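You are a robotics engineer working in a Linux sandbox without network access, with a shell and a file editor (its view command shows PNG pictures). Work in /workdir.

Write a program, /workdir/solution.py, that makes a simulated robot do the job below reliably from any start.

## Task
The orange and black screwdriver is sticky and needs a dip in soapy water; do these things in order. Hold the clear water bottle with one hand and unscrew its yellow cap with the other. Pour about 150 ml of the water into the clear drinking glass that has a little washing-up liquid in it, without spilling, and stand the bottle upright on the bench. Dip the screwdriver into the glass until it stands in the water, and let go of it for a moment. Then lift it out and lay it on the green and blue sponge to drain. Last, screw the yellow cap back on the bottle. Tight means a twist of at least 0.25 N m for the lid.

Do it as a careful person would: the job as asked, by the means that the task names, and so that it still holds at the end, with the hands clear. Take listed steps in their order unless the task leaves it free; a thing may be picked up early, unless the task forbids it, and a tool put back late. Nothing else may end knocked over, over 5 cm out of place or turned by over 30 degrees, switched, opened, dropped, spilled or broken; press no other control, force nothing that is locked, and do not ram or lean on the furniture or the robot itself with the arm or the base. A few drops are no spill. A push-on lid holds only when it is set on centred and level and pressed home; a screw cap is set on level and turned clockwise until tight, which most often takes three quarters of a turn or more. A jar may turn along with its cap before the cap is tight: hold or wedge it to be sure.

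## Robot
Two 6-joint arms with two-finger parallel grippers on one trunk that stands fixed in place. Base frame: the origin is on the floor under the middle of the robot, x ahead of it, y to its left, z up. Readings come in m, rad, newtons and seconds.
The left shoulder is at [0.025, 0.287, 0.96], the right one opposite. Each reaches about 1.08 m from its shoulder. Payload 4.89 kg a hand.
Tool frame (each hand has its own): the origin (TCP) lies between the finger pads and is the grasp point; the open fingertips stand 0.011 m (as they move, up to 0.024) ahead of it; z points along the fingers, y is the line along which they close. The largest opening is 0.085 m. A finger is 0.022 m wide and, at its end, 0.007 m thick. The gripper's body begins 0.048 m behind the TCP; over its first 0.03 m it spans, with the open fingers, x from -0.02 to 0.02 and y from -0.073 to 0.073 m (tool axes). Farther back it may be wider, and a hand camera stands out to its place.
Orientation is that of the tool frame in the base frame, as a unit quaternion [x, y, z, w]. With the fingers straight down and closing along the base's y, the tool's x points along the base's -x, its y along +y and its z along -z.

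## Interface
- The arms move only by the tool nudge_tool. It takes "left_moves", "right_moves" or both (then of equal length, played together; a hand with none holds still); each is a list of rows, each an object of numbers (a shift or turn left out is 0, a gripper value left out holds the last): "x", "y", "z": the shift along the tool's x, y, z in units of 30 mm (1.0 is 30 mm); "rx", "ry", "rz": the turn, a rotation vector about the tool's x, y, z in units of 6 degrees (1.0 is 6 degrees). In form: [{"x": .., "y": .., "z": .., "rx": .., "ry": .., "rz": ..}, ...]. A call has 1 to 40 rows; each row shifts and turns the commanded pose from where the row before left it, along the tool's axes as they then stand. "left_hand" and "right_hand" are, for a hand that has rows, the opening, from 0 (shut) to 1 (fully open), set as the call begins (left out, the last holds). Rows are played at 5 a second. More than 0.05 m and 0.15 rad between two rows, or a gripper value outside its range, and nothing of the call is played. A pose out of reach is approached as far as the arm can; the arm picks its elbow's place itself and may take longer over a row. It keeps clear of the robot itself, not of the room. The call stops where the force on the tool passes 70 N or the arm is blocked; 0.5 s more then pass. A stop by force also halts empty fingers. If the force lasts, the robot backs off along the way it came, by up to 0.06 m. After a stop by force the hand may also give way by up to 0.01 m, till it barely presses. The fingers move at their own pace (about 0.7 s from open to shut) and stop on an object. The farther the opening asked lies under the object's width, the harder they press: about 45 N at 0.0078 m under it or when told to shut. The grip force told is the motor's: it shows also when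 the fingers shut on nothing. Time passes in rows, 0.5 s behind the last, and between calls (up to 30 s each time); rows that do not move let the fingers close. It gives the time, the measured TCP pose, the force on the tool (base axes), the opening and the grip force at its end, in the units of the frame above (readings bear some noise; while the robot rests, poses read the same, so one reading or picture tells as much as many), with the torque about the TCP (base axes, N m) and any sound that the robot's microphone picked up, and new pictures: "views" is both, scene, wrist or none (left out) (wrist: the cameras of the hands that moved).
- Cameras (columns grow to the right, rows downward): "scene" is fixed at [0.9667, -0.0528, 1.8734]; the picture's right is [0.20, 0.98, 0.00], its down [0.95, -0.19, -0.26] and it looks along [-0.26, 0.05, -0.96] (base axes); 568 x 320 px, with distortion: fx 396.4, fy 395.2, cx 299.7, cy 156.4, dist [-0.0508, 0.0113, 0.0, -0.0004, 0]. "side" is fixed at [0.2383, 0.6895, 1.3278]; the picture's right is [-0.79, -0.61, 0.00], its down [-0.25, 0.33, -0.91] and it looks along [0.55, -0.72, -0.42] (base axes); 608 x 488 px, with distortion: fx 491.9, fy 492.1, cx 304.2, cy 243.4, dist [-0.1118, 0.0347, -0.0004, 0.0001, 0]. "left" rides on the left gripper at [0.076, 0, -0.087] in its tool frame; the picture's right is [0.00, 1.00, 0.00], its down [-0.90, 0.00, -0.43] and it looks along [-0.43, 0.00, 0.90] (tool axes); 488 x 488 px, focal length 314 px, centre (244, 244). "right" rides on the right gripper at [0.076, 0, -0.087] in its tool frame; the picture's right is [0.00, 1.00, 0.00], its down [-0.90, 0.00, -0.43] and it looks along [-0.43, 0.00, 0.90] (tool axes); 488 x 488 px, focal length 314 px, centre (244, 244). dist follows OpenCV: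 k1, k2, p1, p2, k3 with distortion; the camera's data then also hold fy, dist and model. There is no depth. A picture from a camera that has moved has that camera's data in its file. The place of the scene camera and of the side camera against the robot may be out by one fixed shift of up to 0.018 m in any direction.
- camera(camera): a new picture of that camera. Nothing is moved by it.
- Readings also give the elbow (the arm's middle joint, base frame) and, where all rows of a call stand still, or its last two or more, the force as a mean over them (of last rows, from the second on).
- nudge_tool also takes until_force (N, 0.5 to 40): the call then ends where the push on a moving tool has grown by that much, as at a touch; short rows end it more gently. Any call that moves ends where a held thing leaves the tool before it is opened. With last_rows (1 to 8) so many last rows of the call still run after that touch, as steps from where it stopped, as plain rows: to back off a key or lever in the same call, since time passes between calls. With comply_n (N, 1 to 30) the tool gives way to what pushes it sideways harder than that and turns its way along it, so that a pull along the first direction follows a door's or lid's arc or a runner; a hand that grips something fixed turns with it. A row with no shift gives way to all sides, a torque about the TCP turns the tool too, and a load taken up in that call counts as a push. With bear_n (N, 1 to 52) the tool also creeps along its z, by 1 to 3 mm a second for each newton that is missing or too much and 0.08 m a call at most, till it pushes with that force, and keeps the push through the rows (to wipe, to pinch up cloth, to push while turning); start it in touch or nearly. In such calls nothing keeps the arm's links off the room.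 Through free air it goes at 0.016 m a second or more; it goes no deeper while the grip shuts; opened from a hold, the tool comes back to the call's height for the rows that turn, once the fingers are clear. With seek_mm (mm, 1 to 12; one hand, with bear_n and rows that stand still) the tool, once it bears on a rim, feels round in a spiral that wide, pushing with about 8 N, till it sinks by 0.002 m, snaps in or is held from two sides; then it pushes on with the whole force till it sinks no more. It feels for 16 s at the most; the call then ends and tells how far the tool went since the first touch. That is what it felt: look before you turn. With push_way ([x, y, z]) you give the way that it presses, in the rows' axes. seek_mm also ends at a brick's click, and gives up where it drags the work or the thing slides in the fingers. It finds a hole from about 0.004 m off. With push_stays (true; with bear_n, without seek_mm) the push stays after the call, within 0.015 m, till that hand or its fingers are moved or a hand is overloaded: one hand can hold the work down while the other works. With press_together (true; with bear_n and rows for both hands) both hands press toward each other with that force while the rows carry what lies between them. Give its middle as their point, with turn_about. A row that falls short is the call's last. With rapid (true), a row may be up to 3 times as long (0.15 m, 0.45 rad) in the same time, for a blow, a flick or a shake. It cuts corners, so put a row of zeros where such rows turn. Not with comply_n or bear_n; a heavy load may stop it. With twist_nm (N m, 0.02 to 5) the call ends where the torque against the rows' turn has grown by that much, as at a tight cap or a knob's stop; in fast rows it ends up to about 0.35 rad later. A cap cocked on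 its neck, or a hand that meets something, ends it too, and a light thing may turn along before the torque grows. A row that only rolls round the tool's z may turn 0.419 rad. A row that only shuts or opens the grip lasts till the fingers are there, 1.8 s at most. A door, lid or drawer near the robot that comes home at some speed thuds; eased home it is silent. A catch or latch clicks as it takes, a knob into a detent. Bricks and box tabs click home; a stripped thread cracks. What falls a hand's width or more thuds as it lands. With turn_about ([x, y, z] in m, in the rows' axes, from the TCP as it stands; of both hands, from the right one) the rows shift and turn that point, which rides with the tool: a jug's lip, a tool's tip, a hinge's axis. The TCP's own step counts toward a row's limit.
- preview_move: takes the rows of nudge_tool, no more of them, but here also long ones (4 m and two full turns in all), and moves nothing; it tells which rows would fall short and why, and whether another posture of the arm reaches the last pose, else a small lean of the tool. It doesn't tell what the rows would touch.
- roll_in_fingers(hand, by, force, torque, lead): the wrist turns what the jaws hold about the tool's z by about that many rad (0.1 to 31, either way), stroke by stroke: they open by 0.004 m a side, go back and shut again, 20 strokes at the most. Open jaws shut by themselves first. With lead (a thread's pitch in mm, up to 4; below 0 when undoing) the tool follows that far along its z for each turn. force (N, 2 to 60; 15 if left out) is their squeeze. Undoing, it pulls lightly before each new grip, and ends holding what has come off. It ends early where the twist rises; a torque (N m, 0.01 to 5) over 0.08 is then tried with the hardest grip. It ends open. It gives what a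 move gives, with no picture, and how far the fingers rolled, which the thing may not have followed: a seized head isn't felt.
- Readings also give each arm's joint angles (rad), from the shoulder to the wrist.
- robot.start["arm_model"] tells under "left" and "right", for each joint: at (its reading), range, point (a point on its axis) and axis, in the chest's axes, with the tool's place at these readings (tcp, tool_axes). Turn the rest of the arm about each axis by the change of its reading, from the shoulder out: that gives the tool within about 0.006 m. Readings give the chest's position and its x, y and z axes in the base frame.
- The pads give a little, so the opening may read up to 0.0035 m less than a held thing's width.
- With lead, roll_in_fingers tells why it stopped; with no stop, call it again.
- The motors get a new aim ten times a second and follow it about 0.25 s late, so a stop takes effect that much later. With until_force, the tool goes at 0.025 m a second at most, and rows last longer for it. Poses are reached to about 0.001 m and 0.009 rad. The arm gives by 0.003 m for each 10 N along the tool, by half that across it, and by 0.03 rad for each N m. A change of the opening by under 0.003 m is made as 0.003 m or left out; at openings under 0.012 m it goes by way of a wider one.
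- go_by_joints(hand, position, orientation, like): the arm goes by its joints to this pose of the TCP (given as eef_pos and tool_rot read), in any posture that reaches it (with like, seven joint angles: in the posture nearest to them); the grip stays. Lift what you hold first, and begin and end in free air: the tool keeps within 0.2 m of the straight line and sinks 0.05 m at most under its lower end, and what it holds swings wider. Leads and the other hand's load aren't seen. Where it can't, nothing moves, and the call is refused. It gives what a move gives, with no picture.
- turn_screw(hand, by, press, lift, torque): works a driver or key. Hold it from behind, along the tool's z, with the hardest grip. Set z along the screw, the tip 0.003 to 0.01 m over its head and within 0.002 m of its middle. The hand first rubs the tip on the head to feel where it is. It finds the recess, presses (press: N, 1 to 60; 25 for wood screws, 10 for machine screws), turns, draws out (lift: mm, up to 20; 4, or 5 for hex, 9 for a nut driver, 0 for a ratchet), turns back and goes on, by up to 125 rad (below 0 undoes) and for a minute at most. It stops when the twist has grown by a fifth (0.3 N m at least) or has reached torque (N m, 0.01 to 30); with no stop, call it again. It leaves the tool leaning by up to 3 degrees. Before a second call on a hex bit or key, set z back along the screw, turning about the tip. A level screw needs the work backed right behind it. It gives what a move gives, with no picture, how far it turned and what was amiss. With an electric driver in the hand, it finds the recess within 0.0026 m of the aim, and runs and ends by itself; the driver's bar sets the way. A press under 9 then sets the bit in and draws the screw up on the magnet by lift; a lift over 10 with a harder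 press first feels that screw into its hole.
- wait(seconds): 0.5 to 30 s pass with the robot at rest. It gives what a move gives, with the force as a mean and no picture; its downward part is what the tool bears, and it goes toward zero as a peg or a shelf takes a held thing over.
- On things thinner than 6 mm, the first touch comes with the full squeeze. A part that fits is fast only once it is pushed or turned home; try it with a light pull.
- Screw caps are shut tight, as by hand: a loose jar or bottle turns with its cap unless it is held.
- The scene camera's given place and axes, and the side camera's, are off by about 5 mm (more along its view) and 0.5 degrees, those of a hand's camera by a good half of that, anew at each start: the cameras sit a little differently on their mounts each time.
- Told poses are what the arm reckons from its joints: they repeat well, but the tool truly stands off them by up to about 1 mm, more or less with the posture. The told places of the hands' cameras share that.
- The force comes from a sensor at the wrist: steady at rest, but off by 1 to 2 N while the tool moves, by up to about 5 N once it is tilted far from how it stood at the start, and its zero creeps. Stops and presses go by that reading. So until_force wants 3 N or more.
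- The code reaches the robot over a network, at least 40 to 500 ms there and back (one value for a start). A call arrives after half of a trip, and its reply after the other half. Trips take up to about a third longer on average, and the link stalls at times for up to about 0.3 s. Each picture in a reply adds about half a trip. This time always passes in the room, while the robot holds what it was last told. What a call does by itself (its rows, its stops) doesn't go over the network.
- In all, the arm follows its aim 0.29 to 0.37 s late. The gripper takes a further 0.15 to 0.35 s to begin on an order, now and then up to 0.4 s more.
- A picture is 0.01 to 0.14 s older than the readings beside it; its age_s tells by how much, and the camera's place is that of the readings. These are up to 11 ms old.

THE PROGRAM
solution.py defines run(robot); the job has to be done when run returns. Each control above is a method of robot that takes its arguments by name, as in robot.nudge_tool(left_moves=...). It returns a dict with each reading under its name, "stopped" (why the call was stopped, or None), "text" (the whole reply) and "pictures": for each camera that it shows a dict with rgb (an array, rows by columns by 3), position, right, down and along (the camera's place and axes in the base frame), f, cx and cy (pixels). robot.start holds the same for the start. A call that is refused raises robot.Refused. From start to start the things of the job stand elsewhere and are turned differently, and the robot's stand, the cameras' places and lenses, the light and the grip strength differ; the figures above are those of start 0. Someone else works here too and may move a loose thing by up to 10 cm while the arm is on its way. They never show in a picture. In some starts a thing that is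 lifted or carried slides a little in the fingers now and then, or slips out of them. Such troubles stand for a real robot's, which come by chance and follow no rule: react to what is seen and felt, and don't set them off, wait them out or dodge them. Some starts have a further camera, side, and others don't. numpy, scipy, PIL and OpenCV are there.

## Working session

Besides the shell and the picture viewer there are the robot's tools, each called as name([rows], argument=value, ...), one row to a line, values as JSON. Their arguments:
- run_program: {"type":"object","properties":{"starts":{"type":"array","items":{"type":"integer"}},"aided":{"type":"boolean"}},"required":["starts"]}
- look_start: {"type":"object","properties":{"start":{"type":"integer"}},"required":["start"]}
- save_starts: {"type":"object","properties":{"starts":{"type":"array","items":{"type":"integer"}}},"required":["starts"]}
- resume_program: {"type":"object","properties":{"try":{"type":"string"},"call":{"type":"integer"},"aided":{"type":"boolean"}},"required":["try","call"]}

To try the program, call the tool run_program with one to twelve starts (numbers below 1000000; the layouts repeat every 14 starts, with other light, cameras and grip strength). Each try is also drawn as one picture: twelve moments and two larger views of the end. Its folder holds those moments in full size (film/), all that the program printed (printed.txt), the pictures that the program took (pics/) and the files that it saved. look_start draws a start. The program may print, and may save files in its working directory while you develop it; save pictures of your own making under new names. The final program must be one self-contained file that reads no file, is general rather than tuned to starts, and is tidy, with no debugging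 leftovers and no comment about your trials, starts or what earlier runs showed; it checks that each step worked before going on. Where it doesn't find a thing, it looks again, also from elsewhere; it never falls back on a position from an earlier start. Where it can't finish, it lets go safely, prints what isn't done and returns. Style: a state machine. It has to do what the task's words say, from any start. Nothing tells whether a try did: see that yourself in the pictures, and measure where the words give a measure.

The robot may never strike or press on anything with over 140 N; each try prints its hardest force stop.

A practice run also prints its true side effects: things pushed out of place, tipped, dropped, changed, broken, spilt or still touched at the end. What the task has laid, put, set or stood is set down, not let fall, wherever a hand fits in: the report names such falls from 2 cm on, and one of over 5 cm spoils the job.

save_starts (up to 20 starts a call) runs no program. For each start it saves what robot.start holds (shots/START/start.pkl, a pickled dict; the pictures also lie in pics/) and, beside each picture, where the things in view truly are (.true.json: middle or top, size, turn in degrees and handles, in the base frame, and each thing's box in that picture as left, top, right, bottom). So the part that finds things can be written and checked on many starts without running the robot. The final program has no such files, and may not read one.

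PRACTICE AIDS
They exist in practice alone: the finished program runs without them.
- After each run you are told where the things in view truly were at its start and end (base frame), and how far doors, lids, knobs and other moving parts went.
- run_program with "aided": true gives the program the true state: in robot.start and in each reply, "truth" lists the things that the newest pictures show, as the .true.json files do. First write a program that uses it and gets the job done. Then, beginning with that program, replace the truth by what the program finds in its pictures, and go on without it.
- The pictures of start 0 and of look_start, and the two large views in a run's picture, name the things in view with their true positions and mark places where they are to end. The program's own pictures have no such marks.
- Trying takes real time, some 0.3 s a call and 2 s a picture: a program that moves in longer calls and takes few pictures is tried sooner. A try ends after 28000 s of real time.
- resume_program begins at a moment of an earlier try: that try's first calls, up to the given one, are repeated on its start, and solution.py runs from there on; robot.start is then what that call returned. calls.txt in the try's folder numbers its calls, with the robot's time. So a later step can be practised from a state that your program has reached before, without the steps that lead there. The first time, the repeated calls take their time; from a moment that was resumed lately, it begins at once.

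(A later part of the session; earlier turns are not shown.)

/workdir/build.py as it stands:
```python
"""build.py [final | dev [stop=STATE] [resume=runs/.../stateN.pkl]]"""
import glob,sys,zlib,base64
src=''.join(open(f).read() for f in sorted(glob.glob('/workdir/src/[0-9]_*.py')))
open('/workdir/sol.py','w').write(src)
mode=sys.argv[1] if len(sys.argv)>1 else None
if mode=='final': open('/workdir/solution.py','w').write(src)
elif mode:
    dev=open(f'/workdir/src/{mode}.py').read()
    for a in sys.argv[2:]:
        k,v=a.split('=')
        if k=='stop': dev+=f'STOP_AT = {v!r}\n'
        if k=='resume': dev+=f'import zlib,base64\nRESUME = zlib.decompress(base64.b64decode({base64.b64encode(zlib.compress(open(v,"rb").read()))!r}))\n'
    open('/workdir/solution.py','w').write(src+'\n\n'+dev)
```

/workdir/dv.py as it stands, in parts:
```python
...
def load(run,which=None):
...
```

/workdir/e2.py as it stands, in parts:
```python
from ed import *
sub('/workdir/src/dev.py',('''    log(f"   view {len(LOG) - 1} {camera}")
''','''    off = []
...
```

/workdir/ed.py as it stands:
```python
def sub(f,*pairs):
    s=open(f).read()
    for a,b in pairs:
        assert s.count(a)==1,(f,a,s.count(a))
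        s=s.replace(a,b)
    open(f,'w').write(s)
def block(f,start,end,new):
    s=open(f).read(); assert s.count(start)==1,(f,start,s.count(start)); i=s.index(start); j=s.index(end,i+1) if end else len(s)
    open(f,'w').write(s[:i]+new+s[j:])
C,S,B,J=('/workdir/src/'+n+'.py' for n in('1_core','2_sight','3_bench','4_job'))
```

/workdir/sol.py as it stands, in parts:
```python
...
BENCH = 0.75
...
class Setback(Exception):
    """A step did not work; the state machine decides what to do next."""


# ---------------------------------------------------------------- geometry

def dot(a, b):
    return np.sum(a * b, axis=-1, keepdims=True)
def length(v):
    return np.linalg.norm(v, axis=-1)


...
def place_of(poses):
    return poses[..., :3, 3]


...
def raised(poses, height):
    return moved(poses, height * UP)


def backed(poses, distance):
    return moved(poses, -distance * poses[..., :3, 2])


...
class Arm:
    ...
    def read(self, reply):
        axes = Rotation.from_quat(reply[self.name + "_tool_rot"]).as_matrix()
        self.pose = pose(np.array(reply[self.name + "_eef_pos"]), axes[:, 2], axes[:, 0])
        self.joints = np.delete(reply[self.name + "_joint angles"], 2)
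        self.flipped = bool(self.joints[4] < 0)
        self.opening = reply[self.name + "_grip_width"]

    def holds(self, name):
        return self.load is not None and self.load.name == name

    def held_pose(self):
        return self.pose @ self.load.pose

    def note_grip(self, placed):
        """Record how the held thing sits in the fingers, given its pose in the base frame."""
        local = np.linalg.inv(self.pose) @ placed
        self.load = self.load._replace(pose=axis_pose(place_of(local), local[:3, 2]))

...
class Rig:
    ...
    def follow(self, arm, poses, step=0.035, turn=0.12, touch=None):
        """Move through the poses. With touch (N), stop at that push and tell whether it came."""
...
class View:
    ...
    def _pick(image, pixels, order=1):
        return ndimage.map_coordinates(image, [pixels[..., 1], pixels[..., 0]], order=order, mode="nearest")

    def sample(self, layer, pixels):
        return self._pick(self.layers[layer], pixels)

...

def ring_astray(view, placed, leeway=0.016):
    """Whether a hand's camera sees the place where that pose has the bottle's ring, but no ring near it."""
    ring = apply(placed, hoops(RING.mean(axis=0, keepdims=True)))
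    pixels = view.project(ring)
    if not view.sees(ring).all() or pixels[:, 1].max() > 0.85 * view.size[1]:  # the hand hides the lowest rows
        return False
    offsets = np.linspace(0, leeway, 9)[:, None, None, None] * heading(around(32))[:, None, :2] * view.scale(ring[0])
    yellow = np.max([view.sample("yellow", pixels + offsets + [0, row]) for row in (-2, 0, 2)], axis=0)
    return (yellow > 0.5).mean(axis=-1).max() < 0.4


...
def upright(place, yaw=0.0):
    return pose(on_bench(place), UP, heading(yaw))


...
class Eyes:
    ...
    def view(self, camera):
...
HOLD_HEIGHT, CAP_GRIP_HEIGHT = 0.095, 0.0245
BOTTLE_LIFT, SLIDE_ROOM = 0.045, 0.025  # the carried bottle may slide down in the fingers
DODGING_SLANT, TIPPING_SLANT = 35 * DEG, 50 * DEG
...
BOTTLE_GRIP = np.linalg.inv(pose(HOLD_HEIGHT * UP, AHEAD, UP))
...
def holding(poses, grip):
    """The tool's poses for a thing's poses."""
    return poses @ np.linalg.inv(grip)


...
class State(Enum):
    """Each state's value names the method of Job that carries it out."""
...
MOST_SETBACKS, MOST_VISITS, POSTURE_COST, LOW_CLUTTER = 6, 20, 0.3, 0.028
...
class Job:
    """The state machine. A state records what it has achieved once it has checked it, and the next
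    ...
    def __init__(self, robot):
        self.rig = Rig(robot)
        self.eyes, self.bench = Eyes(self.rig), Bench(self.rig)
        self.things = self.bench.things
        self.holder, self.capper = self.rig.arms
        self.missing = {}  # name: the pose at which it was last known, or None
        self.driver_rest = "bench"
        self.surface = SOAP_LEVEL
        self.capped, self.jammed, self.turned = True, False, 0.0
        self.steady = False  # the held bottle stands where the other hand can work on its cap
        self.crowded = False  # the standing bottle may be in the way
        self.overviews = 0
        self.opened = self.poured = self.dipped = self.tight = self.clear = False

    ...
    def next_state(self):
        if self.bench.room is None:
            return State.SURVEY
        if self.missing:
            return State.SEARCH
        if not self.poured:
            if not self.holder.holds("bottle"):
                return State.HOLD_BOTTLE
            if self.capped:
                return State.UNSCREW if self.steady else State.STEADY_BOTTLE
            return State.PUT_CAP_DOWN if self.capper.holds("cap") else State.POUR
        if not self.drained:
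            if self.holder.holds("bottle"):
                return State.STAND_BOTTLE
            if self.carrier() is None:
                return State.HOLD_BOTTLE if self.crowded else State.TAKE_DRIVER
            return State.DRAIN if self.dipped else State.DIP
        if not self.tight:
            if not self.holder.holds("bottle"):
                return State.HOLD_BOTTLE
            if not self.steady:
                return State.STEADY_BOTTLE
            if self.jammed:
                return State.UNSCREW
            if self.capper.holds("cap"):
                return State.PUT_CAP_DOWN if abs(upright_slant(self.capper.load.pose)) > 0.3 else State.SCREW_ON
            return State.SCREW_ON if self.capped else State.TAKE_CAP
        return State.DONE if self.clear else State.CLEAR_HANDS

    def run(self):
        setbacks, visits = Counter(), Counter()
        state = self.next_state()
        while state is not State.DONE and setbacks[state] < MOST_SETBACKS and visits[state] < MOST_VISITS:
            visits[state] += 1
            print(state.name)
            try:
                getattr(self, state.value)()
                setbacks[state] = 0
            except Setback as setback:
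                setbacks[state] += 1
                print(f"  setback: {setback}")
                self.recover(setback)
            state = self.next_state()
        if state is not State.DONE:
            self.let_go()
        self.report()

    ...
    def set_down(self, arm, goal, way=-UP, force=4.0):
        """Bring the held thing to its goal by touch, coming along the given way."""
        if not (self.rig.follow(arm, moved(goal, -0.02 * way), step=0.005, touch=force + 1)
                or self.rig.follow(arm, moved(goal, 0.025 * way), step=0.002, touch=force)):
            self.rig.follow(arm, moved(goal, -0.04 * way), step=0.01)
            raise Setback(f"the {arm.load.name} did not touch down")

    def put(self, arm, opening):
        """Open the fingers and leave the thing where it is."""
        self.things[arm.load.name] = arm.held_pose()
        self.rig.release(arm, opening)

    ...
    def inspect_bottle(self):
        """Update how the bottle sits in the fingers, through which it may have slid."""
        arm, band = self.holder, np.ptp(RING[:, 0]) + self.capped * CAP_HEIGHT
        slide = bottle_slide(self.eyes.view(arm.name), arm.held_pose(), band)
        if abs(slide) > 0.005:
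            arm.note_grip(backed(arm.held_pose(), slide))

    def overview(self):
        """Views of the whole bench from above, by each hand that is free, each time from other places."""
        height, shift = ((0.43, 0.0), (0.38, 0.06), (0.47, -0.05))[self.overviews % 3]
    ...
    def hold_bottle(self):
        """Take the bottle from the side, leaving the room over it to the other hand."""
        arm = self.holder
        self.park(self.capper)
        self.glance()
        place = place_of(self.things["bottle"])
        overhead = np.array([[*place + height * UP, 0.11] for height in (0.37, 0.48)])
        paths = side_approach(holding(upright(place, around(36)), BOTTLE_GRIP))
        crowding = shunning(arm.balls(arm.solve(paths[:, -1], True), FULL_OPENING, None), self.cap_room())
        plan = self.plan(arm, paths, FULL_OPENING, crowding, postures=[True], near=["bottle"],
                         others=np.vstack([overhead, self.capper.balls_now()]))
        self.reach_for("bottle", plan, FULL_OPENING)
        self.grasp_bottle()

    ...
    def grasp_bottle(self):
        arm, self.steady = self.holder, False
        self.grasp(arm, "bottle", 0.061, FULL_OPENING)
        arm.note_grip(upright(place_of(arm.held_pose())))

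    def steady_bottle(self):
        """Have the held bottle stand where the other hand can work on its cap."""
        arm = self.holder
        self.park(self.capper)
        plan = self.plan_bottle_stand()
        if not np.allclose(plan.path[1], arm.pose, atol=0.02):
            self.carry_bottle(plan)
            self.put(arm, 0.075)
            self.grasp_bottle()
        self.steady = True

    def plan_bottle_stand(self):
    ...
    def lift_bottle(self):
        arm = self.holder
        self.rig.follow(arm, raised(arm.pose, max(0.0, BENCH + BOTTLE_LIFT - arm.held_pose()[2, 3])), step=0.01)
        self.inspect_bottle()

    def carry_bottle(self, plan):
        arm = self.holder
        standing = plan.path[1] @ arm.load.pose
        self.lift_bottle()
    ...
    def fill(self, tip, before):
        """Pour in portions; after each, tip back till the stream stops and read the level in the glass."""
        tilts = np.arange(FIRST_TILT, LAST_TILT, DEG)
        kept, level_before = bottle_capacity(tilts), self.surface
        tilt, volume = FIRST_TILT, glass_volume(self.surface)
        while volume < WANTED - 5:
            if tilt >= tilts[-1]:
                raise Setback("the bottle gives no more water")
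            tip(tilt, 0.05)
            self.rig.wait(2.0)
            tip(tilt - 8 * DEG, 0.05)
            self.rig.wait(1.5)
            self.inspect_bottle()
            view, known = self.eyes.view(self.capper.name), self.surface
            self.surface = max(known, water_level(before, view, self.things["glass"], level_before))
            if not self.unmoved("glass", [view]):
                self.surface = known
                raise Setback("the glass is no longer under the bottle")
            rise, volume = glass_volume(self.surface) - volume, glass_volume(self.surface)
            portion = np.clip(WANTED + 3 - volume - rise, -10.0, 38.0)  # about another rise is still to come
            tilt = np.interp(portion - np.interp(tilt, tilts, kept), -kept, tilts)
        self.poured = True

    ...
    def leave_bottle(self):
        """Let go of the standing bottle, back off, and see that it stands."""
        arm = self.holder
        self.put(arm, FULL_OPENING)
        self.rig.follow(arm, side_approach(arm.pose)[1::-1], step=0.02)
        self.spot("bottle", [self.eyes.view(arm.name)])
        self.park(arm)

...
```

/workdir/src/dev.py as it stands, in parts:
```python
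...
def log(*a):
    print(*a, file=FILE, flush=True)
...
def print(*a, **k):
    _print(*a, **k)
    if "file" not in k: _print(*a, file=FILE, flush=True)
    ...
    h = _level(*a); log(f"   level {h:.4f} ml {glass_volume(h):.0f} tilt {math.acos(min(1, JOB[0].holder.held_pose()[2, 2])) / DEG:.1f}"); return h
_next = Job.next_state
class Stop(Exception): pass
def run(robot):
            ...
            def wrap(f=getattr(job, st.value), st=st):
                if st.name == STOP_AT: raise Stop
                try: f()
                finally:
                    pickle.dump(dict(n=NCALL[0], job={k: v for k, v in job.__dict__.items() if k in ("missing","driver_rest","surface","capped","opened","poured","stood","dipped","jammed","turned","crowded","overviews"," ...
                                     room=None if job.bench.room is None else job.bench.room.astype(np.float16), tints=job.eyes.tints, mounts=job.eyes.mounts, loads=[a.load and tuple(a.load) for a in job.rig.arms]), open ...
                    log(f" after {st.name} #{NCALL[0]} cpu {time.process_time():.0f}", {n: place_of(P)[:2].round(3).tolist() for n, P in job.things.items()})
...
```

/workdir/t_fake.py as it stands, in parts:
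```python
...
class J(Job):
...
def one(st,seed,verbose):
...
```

```bash
cd /workdir && python3 - <<'EOF'
from ed import *
sub(S,("def ring_astray(view, placed, leeway=0.016):","def ring_astray(view, placed, leeway=0.012):"),
('''    yellow = np.max([view.sample("yellow", pixels + offsets + [0, row]) for row in (-2, 0, 2)], axis=0)
    return (yellow > 0.5).mean(axis=-1).max() < 0.4
''','''    yellow = view.pick(ndimage.maximum_filter(view.layers["yellow"], 9), pixels + offsets)
    return (yellow > 0.5).mean(axis=-1).max() < 0.48
'''))
s=open(S).read().replace("_pick(","pick("); open(S,'w').write(s)
sub(C,('''    """A step did not work; the state machine decides what to do next."""
''','''    """A step did not work; the state machine decides what to do next."""


class Impasse(Setback):
    """A step cannot be done, however often it is tried."""
'''))
sub(B,("BOTTLE_LIFT, SLIDE_ROOM = 0.045, 0.025  # the carried bottle may slide down in the fingers",
       "BOTTLE_LIFT, SLIDE_ROOM, MOST_SLIDE = 0.045, 0.025, 0.03  # the carried bottle may slide down in the fingers"))
sub(J,('''        self.crowded = False  # the standing bottle may be in the way
''','''        self.slipped = False  # the held bottle sits too badly in the fingers to go on with
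        self.crowded = False  # the standing bottle may be in the way
'''),
('''            return State.SEARCH
        if not self.poured:
''','''            return State.SEARCH
        if self.holder.holds("bottle") and self.slipped:
            return State.STAND_BOTTLE
        if not self.poured:
'''),
("                setbacks[state] += 1\n","                setbacks[state] += MOST_SETBACKS if isinstance(setback, Impasse) else 1\n"),
('''            arm.note_grip(backed(arm.held_pose(), slide))
''','''            arm.note_grip(backed(arm.held_pose(), slide))
        if length(place_of(arm.load.pose - BOTTLE_GRIP)) > MOST_SLIDE or arm.opening < arm.load.width - 0.004:
            self.slipped = True
'''),
('''        arm, self.steady = self.holder, False
''','''        arm, self.steady, self.slipped = self.holder, False, False
'''),
('''            self.carry_bottle(plan)
            self.put(arm, 0.075)
''','''            self.carry_bottle(plan)
            if self.slipped:
                return self.leave_bottle()
            self.put(arm, 0.075)
'''),
('''        arm = self.holder
        self.rig.follow(arm, raised(arm.pose, max(0.0, BENCH + BOTTLE_LIFT - arm.held_pose()[2, 3])), step=0.01)
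        self.inspect_bottle()
''','''        """Have the bottle clear of the bench. If it slips as it is lifted, leave it there to be taken anew."""
        arm, before = self.holder, self.holder.held_pose()
        height = before[2, 3] - BENCH
        self.rig.follow(arm, raised(arm.pose, max(0.0, BOTTLE_LIFT - height)), step=0.01)
        self.inspect_bottle()
        if self.slipped and height < 0.005:
            self.land_bottle(before)
            self.leave_bottle()
            raise Setback("the bottle slipped as it was lifted")

    def land_bottle(self, standing):
        arm = self.holder
        self.set_down(arm, holding(standing, arm.load.pose), force=5.0)
        arm.note_grip(upright(place_of(arm.held_pose())))
'''),
('''        self.inspect_bottle()
        self.set_down(arm, holding(standing, arm.load.pose), force=5.0)
        arm.note_grip(upright(place_of(arm.held_pose())))

    def above_neck''','''        self.inspect_bottle()
        self.land_bottle(standing)

    def above_neck'''),
('''            if tilt >= tilts[-1]:
                raise Setback("the bottle gives no more water")
''','''            if self.slipped:
                raise Setback("the bottle has slipped in the fingers")
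            if tilt >= tilts[-1]:
                raise Impasse("the bottle gives no more water")
'''),
('''            view, known = self.eyes.view(self.capper.name), self.surface
''','''            view, known = self.eyes.view(self.capper.name), self.surface
            if ring_astray(view, self.holder.held_pose()):
                self.slipped = True
'''))
s=open('src/dev.py').read()
s=s.replace('"steady","tight"','"steady","slipped","tight"')
s=s.replace("_next = Job.next_state\n",'''_astray = ring_astray
ASTRAY = [0, None]
def ring_astray(*a):
    r = _astray(*a); ASTRAY[0] += 1
    if r: log("   ASTRAY")
    return r or ASTRAY[0] == ASTRAY[1]
''')
open('src/dev.py','w').write(s)
s=open('build.py').read()
s=s.replace("        if k=='resume'","        if k=='astray': dev+=f'ASTRAY[1] = {v}\\n'\n        if k=='resume'")
open('build.py','w').write(s)
EOF
grep -n "_pick\|\.pick(" src/[1-4]*.py | cut -c1-130; grep -n "def upright" -A4 src/2_sight.py; python3 build.py; awk 'length>120' sol.py; cat fk.sh; sed -n 1,200p t_fake.py | cut -c1-200
```

```text
src/2_sight.py:61:        return tuple(float(np.median(self.pick(layer, pixels))) for layer in (red, blue))
src/2_sight.py:85:        return self.pick(self.layers[layer], pixels)
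src/2_sight.py:91:        return inside & (depth < self.pick(self.screen, pixels, order=0))
src/2_sight.py:204:    yellow = view.pick(ndimage.maximum_filter(view.layers["yellow"], 9), pixels + offsets)
src/3_bench.py:196:def cap_pick(placed):
src/4_job.py:407:            paths, costs = cap_pick(self.things["cap"])
src/4_job.py:540:        paths, costs = cap_pick(self.things["cap"])
331:def upright(place, yaw=0.0):
332-    return pose(on_bench(place), UP, heading(yaw))
333-
334-
335-def lying(place, yaw, along):
#!/bin/bash
# fk.sh [seed]: dry run of all layouts, only problems and a count
export OMP_NUM_THREADS=1 OPENBLAS_NUM_THREADS=1
P=${1:+-p $1}
for i in 0 1 2 3; do python3 t_fake.py $P $(seq $i 4 13) > v/f$i.txt 2>&1 & done; wait
cat v/f[0-3].txt | grep -c " OK "; cat v/f[0-3].txt | grep -E "FAIL|setback|Error|File" | cut -c1-200
"""kinematic dry run: t_fake.py [-v] [-p seed] layouts..."""
import sol,io,contextlib,traceback
from dv import *
class Refused(Exception): pass
class Fake:
    Refused=Refused
    def __init__(s,st):
        s.start=pickle.load(open(f'shots/{st}/start.pkl','rb')); s.arms={h:Arm(h,s.start) for h in('left','right')}; s.t=0; s.width=0; s.mingap=(9,''); s.job=None
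    def reply(s,stopped=None):
        r={'stopped':stopped}
        for h,a in s.arms.items():
            r.update({h+'_eef_pos':place_of(a.pose),h+'_tool_rot':Rotation.from_matrix(a.pose[:3,:3]).as_quat(),h+'_joint angles':np.insert(a.joints,2,0),h+'_grip_width':a.opening,h+'_wrist_force':[0,
        return r
    def nudge_tool(s,**k):
        for h,a in s.arms.items():
            if h+'_hand' in k: a.opening=k[h+'_hand']*0.085 or s.width
            rows=k.get(h+'_moves',[]); assert len(rows)<=40
            for r in rows:
                d=np.array([r.get(n,0) for n in 'xyz'])*0.03; w=np.array([r.get('r'+n,0) for n in 'xyz'])*6*DEG
                assert length(d)<=0.05 and length(w)<=0.15,(d,w)
                D=np.eye(4); D[:3,:3]=Rotation.from_rotvec(w).as_matrix(); D[:3,3]=d
                q=a.solve(a.pose@D,a.flipped)
                if not np.isfinite(q).all() or np.abs(q-a.joints).max()>1 or (q<a.limits[:,0]).any() or (q>a.limits[:,1]).any(): return s.reply()
                a.pose=a.pose@D; a.joints=q; s.t+=0.2
        s.t+=0.8
        return s.reply()
    def wait(s,seconds): s.t+=seconds; return s.reply()
    def go_by_joints(s,hand,position,orientation,like):
        a=s.arms[hand]; a.joints=np.delete(like,2); a.flipped=a.joints[4]<0; a.pose=a.frames(a.joints)[0]; s.t+=6; return s.reply()
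    def roll_in_fingers(s,hand,by,**k):
        s.arms[hand].opening=0.0316; return dict(s.reply('it has come off rose to the torque'),**{'fingers rolled':4.2})
class V: pass
class J(Job):
    def survey(s):
        for a in s.rig.arms: s.park(a)
        S=pickle.load(open(sorted(glob.glob(survey_run(s.st)+'/state*.pkl'))[-1],'rb')); T=truth(s.st)
        s.things.update(S['things']); s.bench.chart([v for v,m in load(survey_run(s.st))[-5:-1]])
        for n in s.things: s.things[n]=true_pose(n,T[KEY[n]])
        s.things['driver']=moved(s.things['driver'],(BENCH+HANDLE_RADIUS-s.things['driver'][2,3])*UP)
        if s.seed:
            rng=np.random.default_rng(s.seed*100+s.st); n=list(s.things)[(s.seed+s.st)%4]; P=s.things.pop(n)
            for _ in range(200):
                Q=moved(P,heading(rng.uniform(0,7))*rng.uniform(0.05,0.1)); po=posts_of(n,Q); b=po.copy(); b[:,2]=BENCH+0.005; b=b[:6] if n=='driver' else b
                if s.bench.gaps(np.vstack([b]*1)+[0,0,0.0,0],['bench']).min()>-9 and min(gaps_to_posts(b,posts_of(m,R)).min() for m,R in s.things.items())>0.025 and b[:,0].min()>s.bench.edge+0.03 and 
                    cells=(b[:,:3]-GRID[0,0])/VOXEL
                    if (ndimage.map_coordinates(s.bench.room,cells.T,order=1,mode='nearest')-b[:,3]).min()>0.01: P=Q; break
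            s.things[n]=P; s.note=f'{n}->{place_of(P)[:2].round(2)}'
    def glance(s): pass
    def spot(s,n,views):
        if n=='driver' and s.driver_rest=='glass':
            a=s.things[n][:3,2]; l=-unit(level(a)); ax=-math.cos(24*DEG)*UP-math.sin(24*DEG)*l
            if a[2]<-0.95: s.things[n]=axis_pose(place_of(s.things['glass'])+GLASS_FLOOR*UP-0.024*l-DRIVER_LENGTH*ax,ax)
        return s.things[n]
    def inspect(s,*a,**k): return True
    def inspect_bottle(s): pass
    def unmoved(s,*a): return True
    def sight_neck(s): return s.holder.held_pose()
    def grasp(s,arm,name,width,opening): s.rig.robot.width=width; return super().grasp(arm,name,width,opening)
    def set_down(s,arm,goal,way=-UP,force=4): s.rig.follow(arm,goal)
def one(st,seed,verbose):
    f=Fake(st); j=J(f); j.st=st; j.seed=seed; j.note=''
    j.eyes.view=lambda c:V(); j.eyes.correct=lambda *a:None
    sol.water_level=lambda b,a,g,k:(j.surface if j.holder.held_pose()[2,2]>0.33 else j.surface+0.0105)
    risks=[]; op=Bench.plan
    og=j.go
    def go(arm,goal,flipped=None):
        og(arm,goal,flipped)
        if verbose: print(f'   go {arm.name} {"F" if arm.flipped else "P"}',place_of(goal),'z',goal[:3,2].round(2),'x',goal[:3,0].round(2))
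    j.go=go
    opl=j.plan
    def plan(*a,**k):
        try: p=opl(*a,**k)
        except Setback:
            if verbose and not getattr(j,'told',0):
                j.told=1; print('  why',{n:place_of(P)[:2] for n,P in j.things.items()})
                for fl in (False,True): why(j.bench,a[0],fl,a[1],a[2],a[0].load,k.get('near',()),k.get('others'))
            raise
        risks.append(f'{j.next_state().name[:4]}{p.risk:.1f}'); return p
    j.plan=plan
    opt=j.plan_transfer
    def pt(rest,goal):
        t=opt(rest,goal)
        if j.next_state() is State.TAKE_DRIVER: risks.append(f'[{goal[:2]} '+(f'{t.pick.arm.name[0]}{"F" if t.pick.flipped else "P"} b{math.degrees(math.asin(t.grip[2,2])):.0f}{"+" if t.grip[0,2]>0 el
        return t
    j.plan_transfer=pt
    out=io.StringIO(); t0=time.time()
    with contextlib.redirect_stdout(sys.stdout if verbose else out):
        try: j.run()
        except Exception: print('setback',traceback.format_exc()[-900:])
    L=out.getvalue().split('\n')
    print(st,j.note,'OK' if j.clear else 'FAIL',f't{f.t:.0f} cpu{time.time()-t0:.0f}',' '.join(risks),*[f'\n    {L[i-1]} {l}' for i,l in enumerate(L) if 'setback' in l or 'Error' in l or 'File' in l][
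if __name__=='__main__':
    a=sys.argv[1:]; v='-v' in a; a=[x for x in a if x!='-v']; seed=0
    if a and a[0]=='-p': seed=int(a[1]); a=a[2:]
    for st in map(int,a or range(14)): one(st,seed,v)
```

```bash
cd /workdir && sed -i 's/^    risks=\[\]; op=Bench.plan/    sol.ring_astray=lambda *a:False\n    risks=[]; op=Bench.plan/' t_fake.py && cat > t_fake2.py <<'EOF'
"""dry run with the bottle slipping at the n-th inspection"""
import t_fake,sol,sys
from sol import *
del t_fake.J.inspect_bottle
for st in range(int(sys.argv[1]),14,2):
    for n in ((st*3)%7+1,(st*5)%9+8):
        c=[0]
        def slide(*a):
            c[0]+=1; return 0.044 if c[0]==n else 0.0
        sol.bottle_slide=slide
        print('n',n,end=' '); t_fake.one(st,0,False)
EOF
export OMP_NUM_THREADS=1 OPENBLAS_NUM_THREADS=1; (python3 t_fake2.py 0 > v/g0.txt 2>&1 & python3 t_fake2.py 1 > v/g1.txt 2>&1; wait); cat v/g0.txt v/g1.txt | sed 's/ cpu.*//' | tr '\n' ' ' | sed 's/ n /\nn /g' | cut -c1-230; python3 build.py dev astray=8
```

```text
n 1 0  OK t343     STEADY_BOTTLE   setback: the bottle slipped as it was lifted
n 8 0  OK t404     POUR   setback: the bottle has slipped in the fingers
n 7 2  OK t388     POUR   setback: the bottle has slipped in the fingers
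n 9 2  OK t388     POUR   setback: the bottle has slipped in the fingers
n 6 4  OK t405     POUR   setback: the bottle has slipped in the fingers
n 10 4  OK t406     POUR   setback: the bottle has slipped in the fingers
n 5 6  OK t395     POUR   setback: the bottle has slipped in the fingers
n 11 6  OK t328
n 4 8  OK t397     POUR   setback: the bottle has slipped in the fingers
n 12 8  OK t331
n 3 10  OK t337     POUR   setback: the bottle slipped as it was lifted
n 13 10  OK t317
n 2 12  OK t367
n 14 12  OK t350
n 4 1  OK t358     POUR   setback: the bottle has slipped in the fingers
n 13 1  OK t316
n 3 3  OK t379     POUR   setback: the bottle has slipped in the fingers
n 14 3  OK t327
n 2 5  OK t338
n 15 5  OK t322
n 1 7  OK t355     STEADY_BOTTLE   setback: the bottle slipped as it was lifted
n 16 7  OK t335
n 7 9  OK t395     POUR   setback: the bottle has slipped in the fingers
n 8 9  OK t403     POUR   setback: the bottle has slipped in the fingers
n 6 11  OK t392     POUR   setback: the bottle has slipped in the fingers
n 9 11  OK t392     POUR   setback: the bottle has slipped in the fingers
n 5 13  OK t380     POUR   setback: the bottle has slipped in the fingers
n 10 13  OK t387     POUR   setback: the bottle has slipped in the fingers 
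```

```bash
cd /workdir && ls && head -c 600 solution.py && grep -n "astray" solution.py | head -20 && wc -l src/*
```

```text
__pycache__
build.py
corpus.py
dv.py
e1.py
e2.py
e3.py
ed.py
fk.sh
kin.py
lg.py
lib0.py
mont.py
pics
runs
shots
slides.py
sm.py
sol.py
solution.py
src
src_bak_0400
src_bak_0600
src_bak_0745
src_bak_0940
src_bak_1130
st.py
start0
t.py
t1.py
t2.py
t_b.py
t_b2.py
t_b3.py
t_bias.py
t_cal.py
t_cap.py
t_cap2.py
t_cap3.py
t_cap4.py
t_col.py
t_d.py
t_drop.py
t_fake.py
t_fake2.py
t_fuzz.py
t_fz2.py
t_gl.py
t_hb.py
t_hb2.py
t_hb3.py
t_hb4.py
t_hb5.py
t_hb6.py
t_loc.py
t_ortho.py
t_p.py
t_ring.py
t_slide.py
t_slide2.py
t_slide3.py
t_slide4.py
t_slide5.py
t_slide6.py
t_slide_cache.py
t_survey.py
t_w.py
v
x_cap.py
"""Pour water into a glass of soap, dip a screwdriver in it, drain it on a sponge, recap the bottle.

The file has five parts: geometry, the robot, sight, a model of the bench with a planner on it,
and the state machine that does the job. Lengths are in m, angles in rad, volumes in ml.
"""
import copy
import itertools
import math
from collections import Counter, namedtuple
from contextlib import contextmanager, suppress
from enum import Enum

import cv2
import numpy as np
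from scipy import ndimage
from scipy.spatial.transform import Rotation, Slerp

BENCH = 0.75
UP = np.array([0.0, 0.0, 1.0])
574:def ring_astray(view, placed, leeway=0.012):
1803:            if ring_astray(view, self.holder.held_pose()):
2072:_astray = ring_astray
2074:def ring_astray(*a):
2075:    r = _astray(*a); ASTRAY[0] += 1
   377 src/1_core.py
   492 src/2_sight.py
   291 src/3_bench.py
   822 src/4_job.py
   115 src/dev.py
    16 src/probe.py
  2113 total
```

run_program(starts=[221,207,200,203], aided=true)

```text
start 221: the program ran to its end; ended at 711 s after 311 calls; force stops 0; side effects: none; picture: runs/035_start221/film.png
truly, at the start (base frame, m): water bottle middle [0.714, 0.102, 0.856], turned -109.0 degrees; drinking glass middle [0.851, -0.066, 0.805], turned -5.0 degrees; repair bench top top [1.01, -0.02, 0.75], turned 0.0 degrees; cross screwdriver middle [0.857, -0.336, 0.765], turned -139.0 degrees; sponge middle [0.701, 0.351, 0.766]; lid middle [0.714, 0.102, 0.96], turned -110.0 degrees
truly, at the end (base frame, m): water bottle middle [0.806, -0.203, 0.856], turned -104.0 degrees; drinking glass middle [0.851, -0.066, 0.805], turned -5.0 degrees; repair bench top top [1.01, -0.02, 0.75], turned 0.0 degrees; cross screwdriver middle [0.674, 0.336, 0.795], turned -152.0 degrees; sponge middle [0.701, 0.35, 0.766]; lid middle [0.806, -0.203, 0.96], turned -7.0 degrees
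truly, parts that move: pedal footswitch slides from 0 (shut) to 3 (open) mm: -0 at the start, -0 to -0 on the way, -0 at the end; echo mix knob turns from 0 (shut) to 270 (open) degrees: 0 at the start, 0 to 0 on the way, 0 at the end; echo time knob turns from 0 (shut) to 270 (open) degrees: 0 at the start, 0 to 0 on the way, 0 at the end; dock copy key slides from 0 (shut) to 3 (open) mm: -0 at the start, -0 to -0 on the way, -0 at the end; pedal power switch slides from 0 (shut) to 12 (open) mm: 0 at the start, 0 to 0 on the way, 0 at the end; tape rewind key slides from 0 (shut) to 4 (open) mm: -0 at the start, -0 to -0 on the way, -0 at the end; tape play key slides from 0 (shut) to 4 (open) mm: -0 at the start, -0 to -0 on the way, -0 at the end; tape stop key slides from 0 (shut) to 4 (open) mm: -0 at the start, -0 to -0 on the way, -0 at the end
SURVEY
HOLD_BOTTLE
STEADY_BOTTLE
UNSCREW
PUT_CAP_DOWN
POUR
  setback: the bottle has slipped in the fingers
STAND_BOTTLE
HOLD_BOTTLE
POUR
STAND_BOTTLE
TAKE_DRIVER
  setback: the driver slipped out of the fingers
SEARCH
TAKE_DRIVER
DIP
TAKE_DRIVER
DRAIN
HOLD_BOTTLE
STEADY_BOTTLE
TAKE_CAP
SCREW_ON
CLEAR_HANDS
Done, with about 147 ml poured.

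start 207: the program ran to its end; ended at 668 s after 306 calls; force stops 0; side effects: none; picture: runs/035_start207/film.png
truly, at the start (base frame, m): water bottle middle [0.714, 0.102, 0.856], turned -109.0 degrees; drinking glass middle [0.851, -0.066, 0.805], turned -5.0 degrees; repair bench top top [1.01, -0.02, 0.75], turned 0.0 degrees; cross screwdriver middle [0.857, -0.336, 0.765], turned -139.0 degrees; sponge middle [0.701, 0.351, 0.766]; lid middle [0.714, 0.102, 0.96], turned -110.0 degrees
truly, at the end (base frame, m): water bottle middle [0.805, -0.2, 0.856], turned -102.0 degrees; drinking glass middle [0.851, -0.066, 0.805], turned -5.0 degrees; repair bench top top [1.01, -0.02, 0.75], turned 0.0 degrees; cross screwdriver middle [0.67, 0.346, 0.796], turned -167.0 degrees; sponge middle [0.701, 0.351, 0.766]; lid middle [0.805, -0.2, 0.96], turned -15.0 degrees
truly, parts that move: pedal footswitch slides from 0 (shut) to 3 (open) mm: -0 at the start, -0 to -0 on the way, -0 at the end; echo mix knob turns from 0 (shut) to 270 (open) degrees: 0 at the start, 0 to 0 on the way, 0 at the end; echo time knob turns from 0 (shut) to 270 (open) degrees: 0 at the start, 0 to 0 on the way, 0 at the end; dock copy key slides from 0 (shut) to 3 (open) mm: -0 at the start, -0 to -0 on the way, -0 at the end; pedal power switch slides from 0 (shut) to 12 (open) mm: 0 at the start, 0 to 0 on the way, 0 at the end; tape stop key slides from 0 (shut) to 4 (open) mm: -0 at the start, -0 to -0 on the way, -0 at the end; tape rewind key slides from 0 (shut) to 4 (open) mm: -0 at the start, -0 to -0 on the way, -0 at the end; tape volume knob turns from 0 (shut) to 270 (open) degrees: 0 at the start, 0 to 0 on the way, 0 at the end
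SURVEY
HOLD_BOTTLE
STEADY_BOTTLE
UNSCREW
PUT_CAP_DOWN
POUR
  setback: the bottle has slipped in the fingers
STAND_BOTTLE
HOLD_BOTTLE
POUR
STAND_BOTTLE
TAKE_DRIVER
DIP
TAKE_DRIVER
DRAIN
HOLD_BOTTLE
STEADY_BOTTLE
TAKE_CAP
SCREW_ON
CLEAR_HANDS
Done, with about 150 ml poured.

start 200: the program ran to its end; ended at 848 s after 335 calls; force stops 0; side effects: none; picture: runs/035_start200/film.png
truly, at the start (base frame, m): water bottle middle [0.613, -0.12, 0.856], turned -134.0 degrees; drinking glass middle [0.801, -0.139, 0.805], turned 172.0 degrees; repair bench top top [0.96, -0.07, 0.75], turned 0.0 degrees; cross screwdriver middle [0.847, -0.401, 0.765], turned -92.0 degrees; sponge middle [0.755, 0.381, 0.766]; lid middle [0.613, -0.12, 0.96], turned -134.0 degrees
truly, at the end (base frame, m): water bottle middle [0.641, -0.042, 0.856], turned -125.0 degrees; drinking glass middle [0.801, -0.139, 0.805], turned 172.0 degrees; repair bench top top [0.96, -0.07, 0.75], turned 0.0 degrees; cross screwdriver middle [0.751, 0.414, 0.794], turned 97.0 degrees; sponge middle [0.755, 0.381, 0.766]
truly, parts that move: tape rewind key slides from 0 (shut) to 4 (open) mm: -0 at the start, -0 to -0 on the way, -0 at the end; tape play key slides from 0 (shut) to 4 (open) mm: -0 at the start, -0 to -0 on the way, -0 at the end; tape stop key slides from 0 (shut) to 4 (open) mm: -0 at the start, -0 to -0 on the way, -0 at the end; pedal footswitch slides from 0 (shut) to 3 (open) mm: -0 at the start, -0 to -0 on the way, -0 at the end; pedal power switch slides from 0 (shut) to 12 (open) mm: 0 at the start, 0 to 0 on the way, 0 at the end; echo time knob turns from 0 (shut) to 270 (open) degrees: 0 at the start, 0 to 0 on the way, 0 at the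 end; dock copy key slides from 0 (shut) to 3 (open) mm: -0 at the start, -0 to -0 on the way, -0 at the end; tape record key slides from 0 (shut) to 4 (open) mm: -0 at the start, -0 to -0 on the way, -0 at the end
SURVEY
HOLD_BOTTLE
STEADY_BOTTLE
UNSCREW
PUT_CAP_DOWN
POUR
  setback: the bottle has slipped in the fingers
STAND_BOTTLE
HOLD_BOTTLE
POUR
STAND_BOTTLE
TAKE_DRIVER
DIP
TAKE_DRIVER
  setback: the driver slipped out of the fingers
SEARCH
TAKE_DRIVER
DRAIN
HOLD_BOTTLE
STEADY_BOTTLE
TAKE_CAP
SCREW_ON
CLEAR_HANDS
Done, with about 149 ml poured.

start 203: the program ran to its end; ended at 697 s after 321 calls; force stops 0; side effects: none; picture: runs/035_start203/film.png
truly, at the start (base frame, m): water bottle middle [0.753, 0.303, 0.856], turned 88.0 degrees; drinking glass middle [0.795, -0.005, 0.805], turned 101.0 degrees; repair bench top top [0.96, -0.02, 0.75], turned 0.0 degrees; cross screwdriver middle [0.699, -0.493, 0.765], turned 61.0 degrees; sponge middle [0.688, 0.502, 0.766]; lid middle [0.753, 0.303, 0.96], turned 88.0 degrees; tape stop key middle [0.909, 0.394, 0.794], slid to -0.0 (shut 0.0, open 0.004); cassette middle [0.88, 0.28, 0.754], turned -94.0 degrees; tape rewind key middle [0.907, 0.428, 0.794], slid to -0.0 (shut 0.0, open 0.004)
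truly, at the end (base frame, m): water bottle middle [0.64, -0.361, 0.856], turned 62.0 degrees; drinking glass middle [0.796, -0.005, 0.805], turned 101.0 degrees; repair bench top top [0.96, -0.02, 0.75], turned 0.0 degrees; cross screwdriver middle [0.684, 0.471, 0.796], turned -103.0 degrees; sponge middle [0.688, 0.502, 0.766]; lid middle [0.64, -0.361, 0.96], turned -126.0 degrees
truly, parts that move: tape stop key slides from 0 (shut) to 4 (open) mm: -0 at the start, -0 to -0 on the way, -0 at the end; tape rewind key slides from 0 (shut) to 4 (open) mm: -0 at the start, -0 to -0 on the way, -0 at the end; tape play key slides from 0 (shut) to 4 (open) mm: -0 at the start, -0 to -0 on the way, -0 at the end; tape record key slides from 0 (shut) to 4 (open) mm: -0 at the start, -0 to -0 on the way, -0 at the end; tape volume knob turns from 0 (shut) to 270 (open) degrees: 0 at the start, 0 to 0 on the way, 0 at the end; tape recorder lid turns from 0 (shut) to 100 (open) degrees: -0 at the start, -0 to -0 on the way, -0 at the end; pedal footswitch slides from 0 (shut) to 3 (open) mm: -0 at the start, -0 to -0 on the way, -0 at the end; pedal power switch slides from 0 (shut) to 12 (open) mm: 0 at the start, 0 to 0 on the way, 0 at the end
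SURVEY
HOLD_BOTTLE
STEADY_BOTTLE
UNSCREW
PUT_CAP_DOWN
POUR
  setback: the bottle has slipped in the fingers
STAND_BOTTLE
HOLD_BOTTLE
POUR
STAND_BOTTLE
TAKE_DRIVER
DIP
TAKE_DRIVER
DRAIN
HOLD_BOTTLE
STEADY_BOTTLE
TAKE_CAP
SCREW_ON
CLEAR_HANDS
Done, with about 154 ml poured.
```

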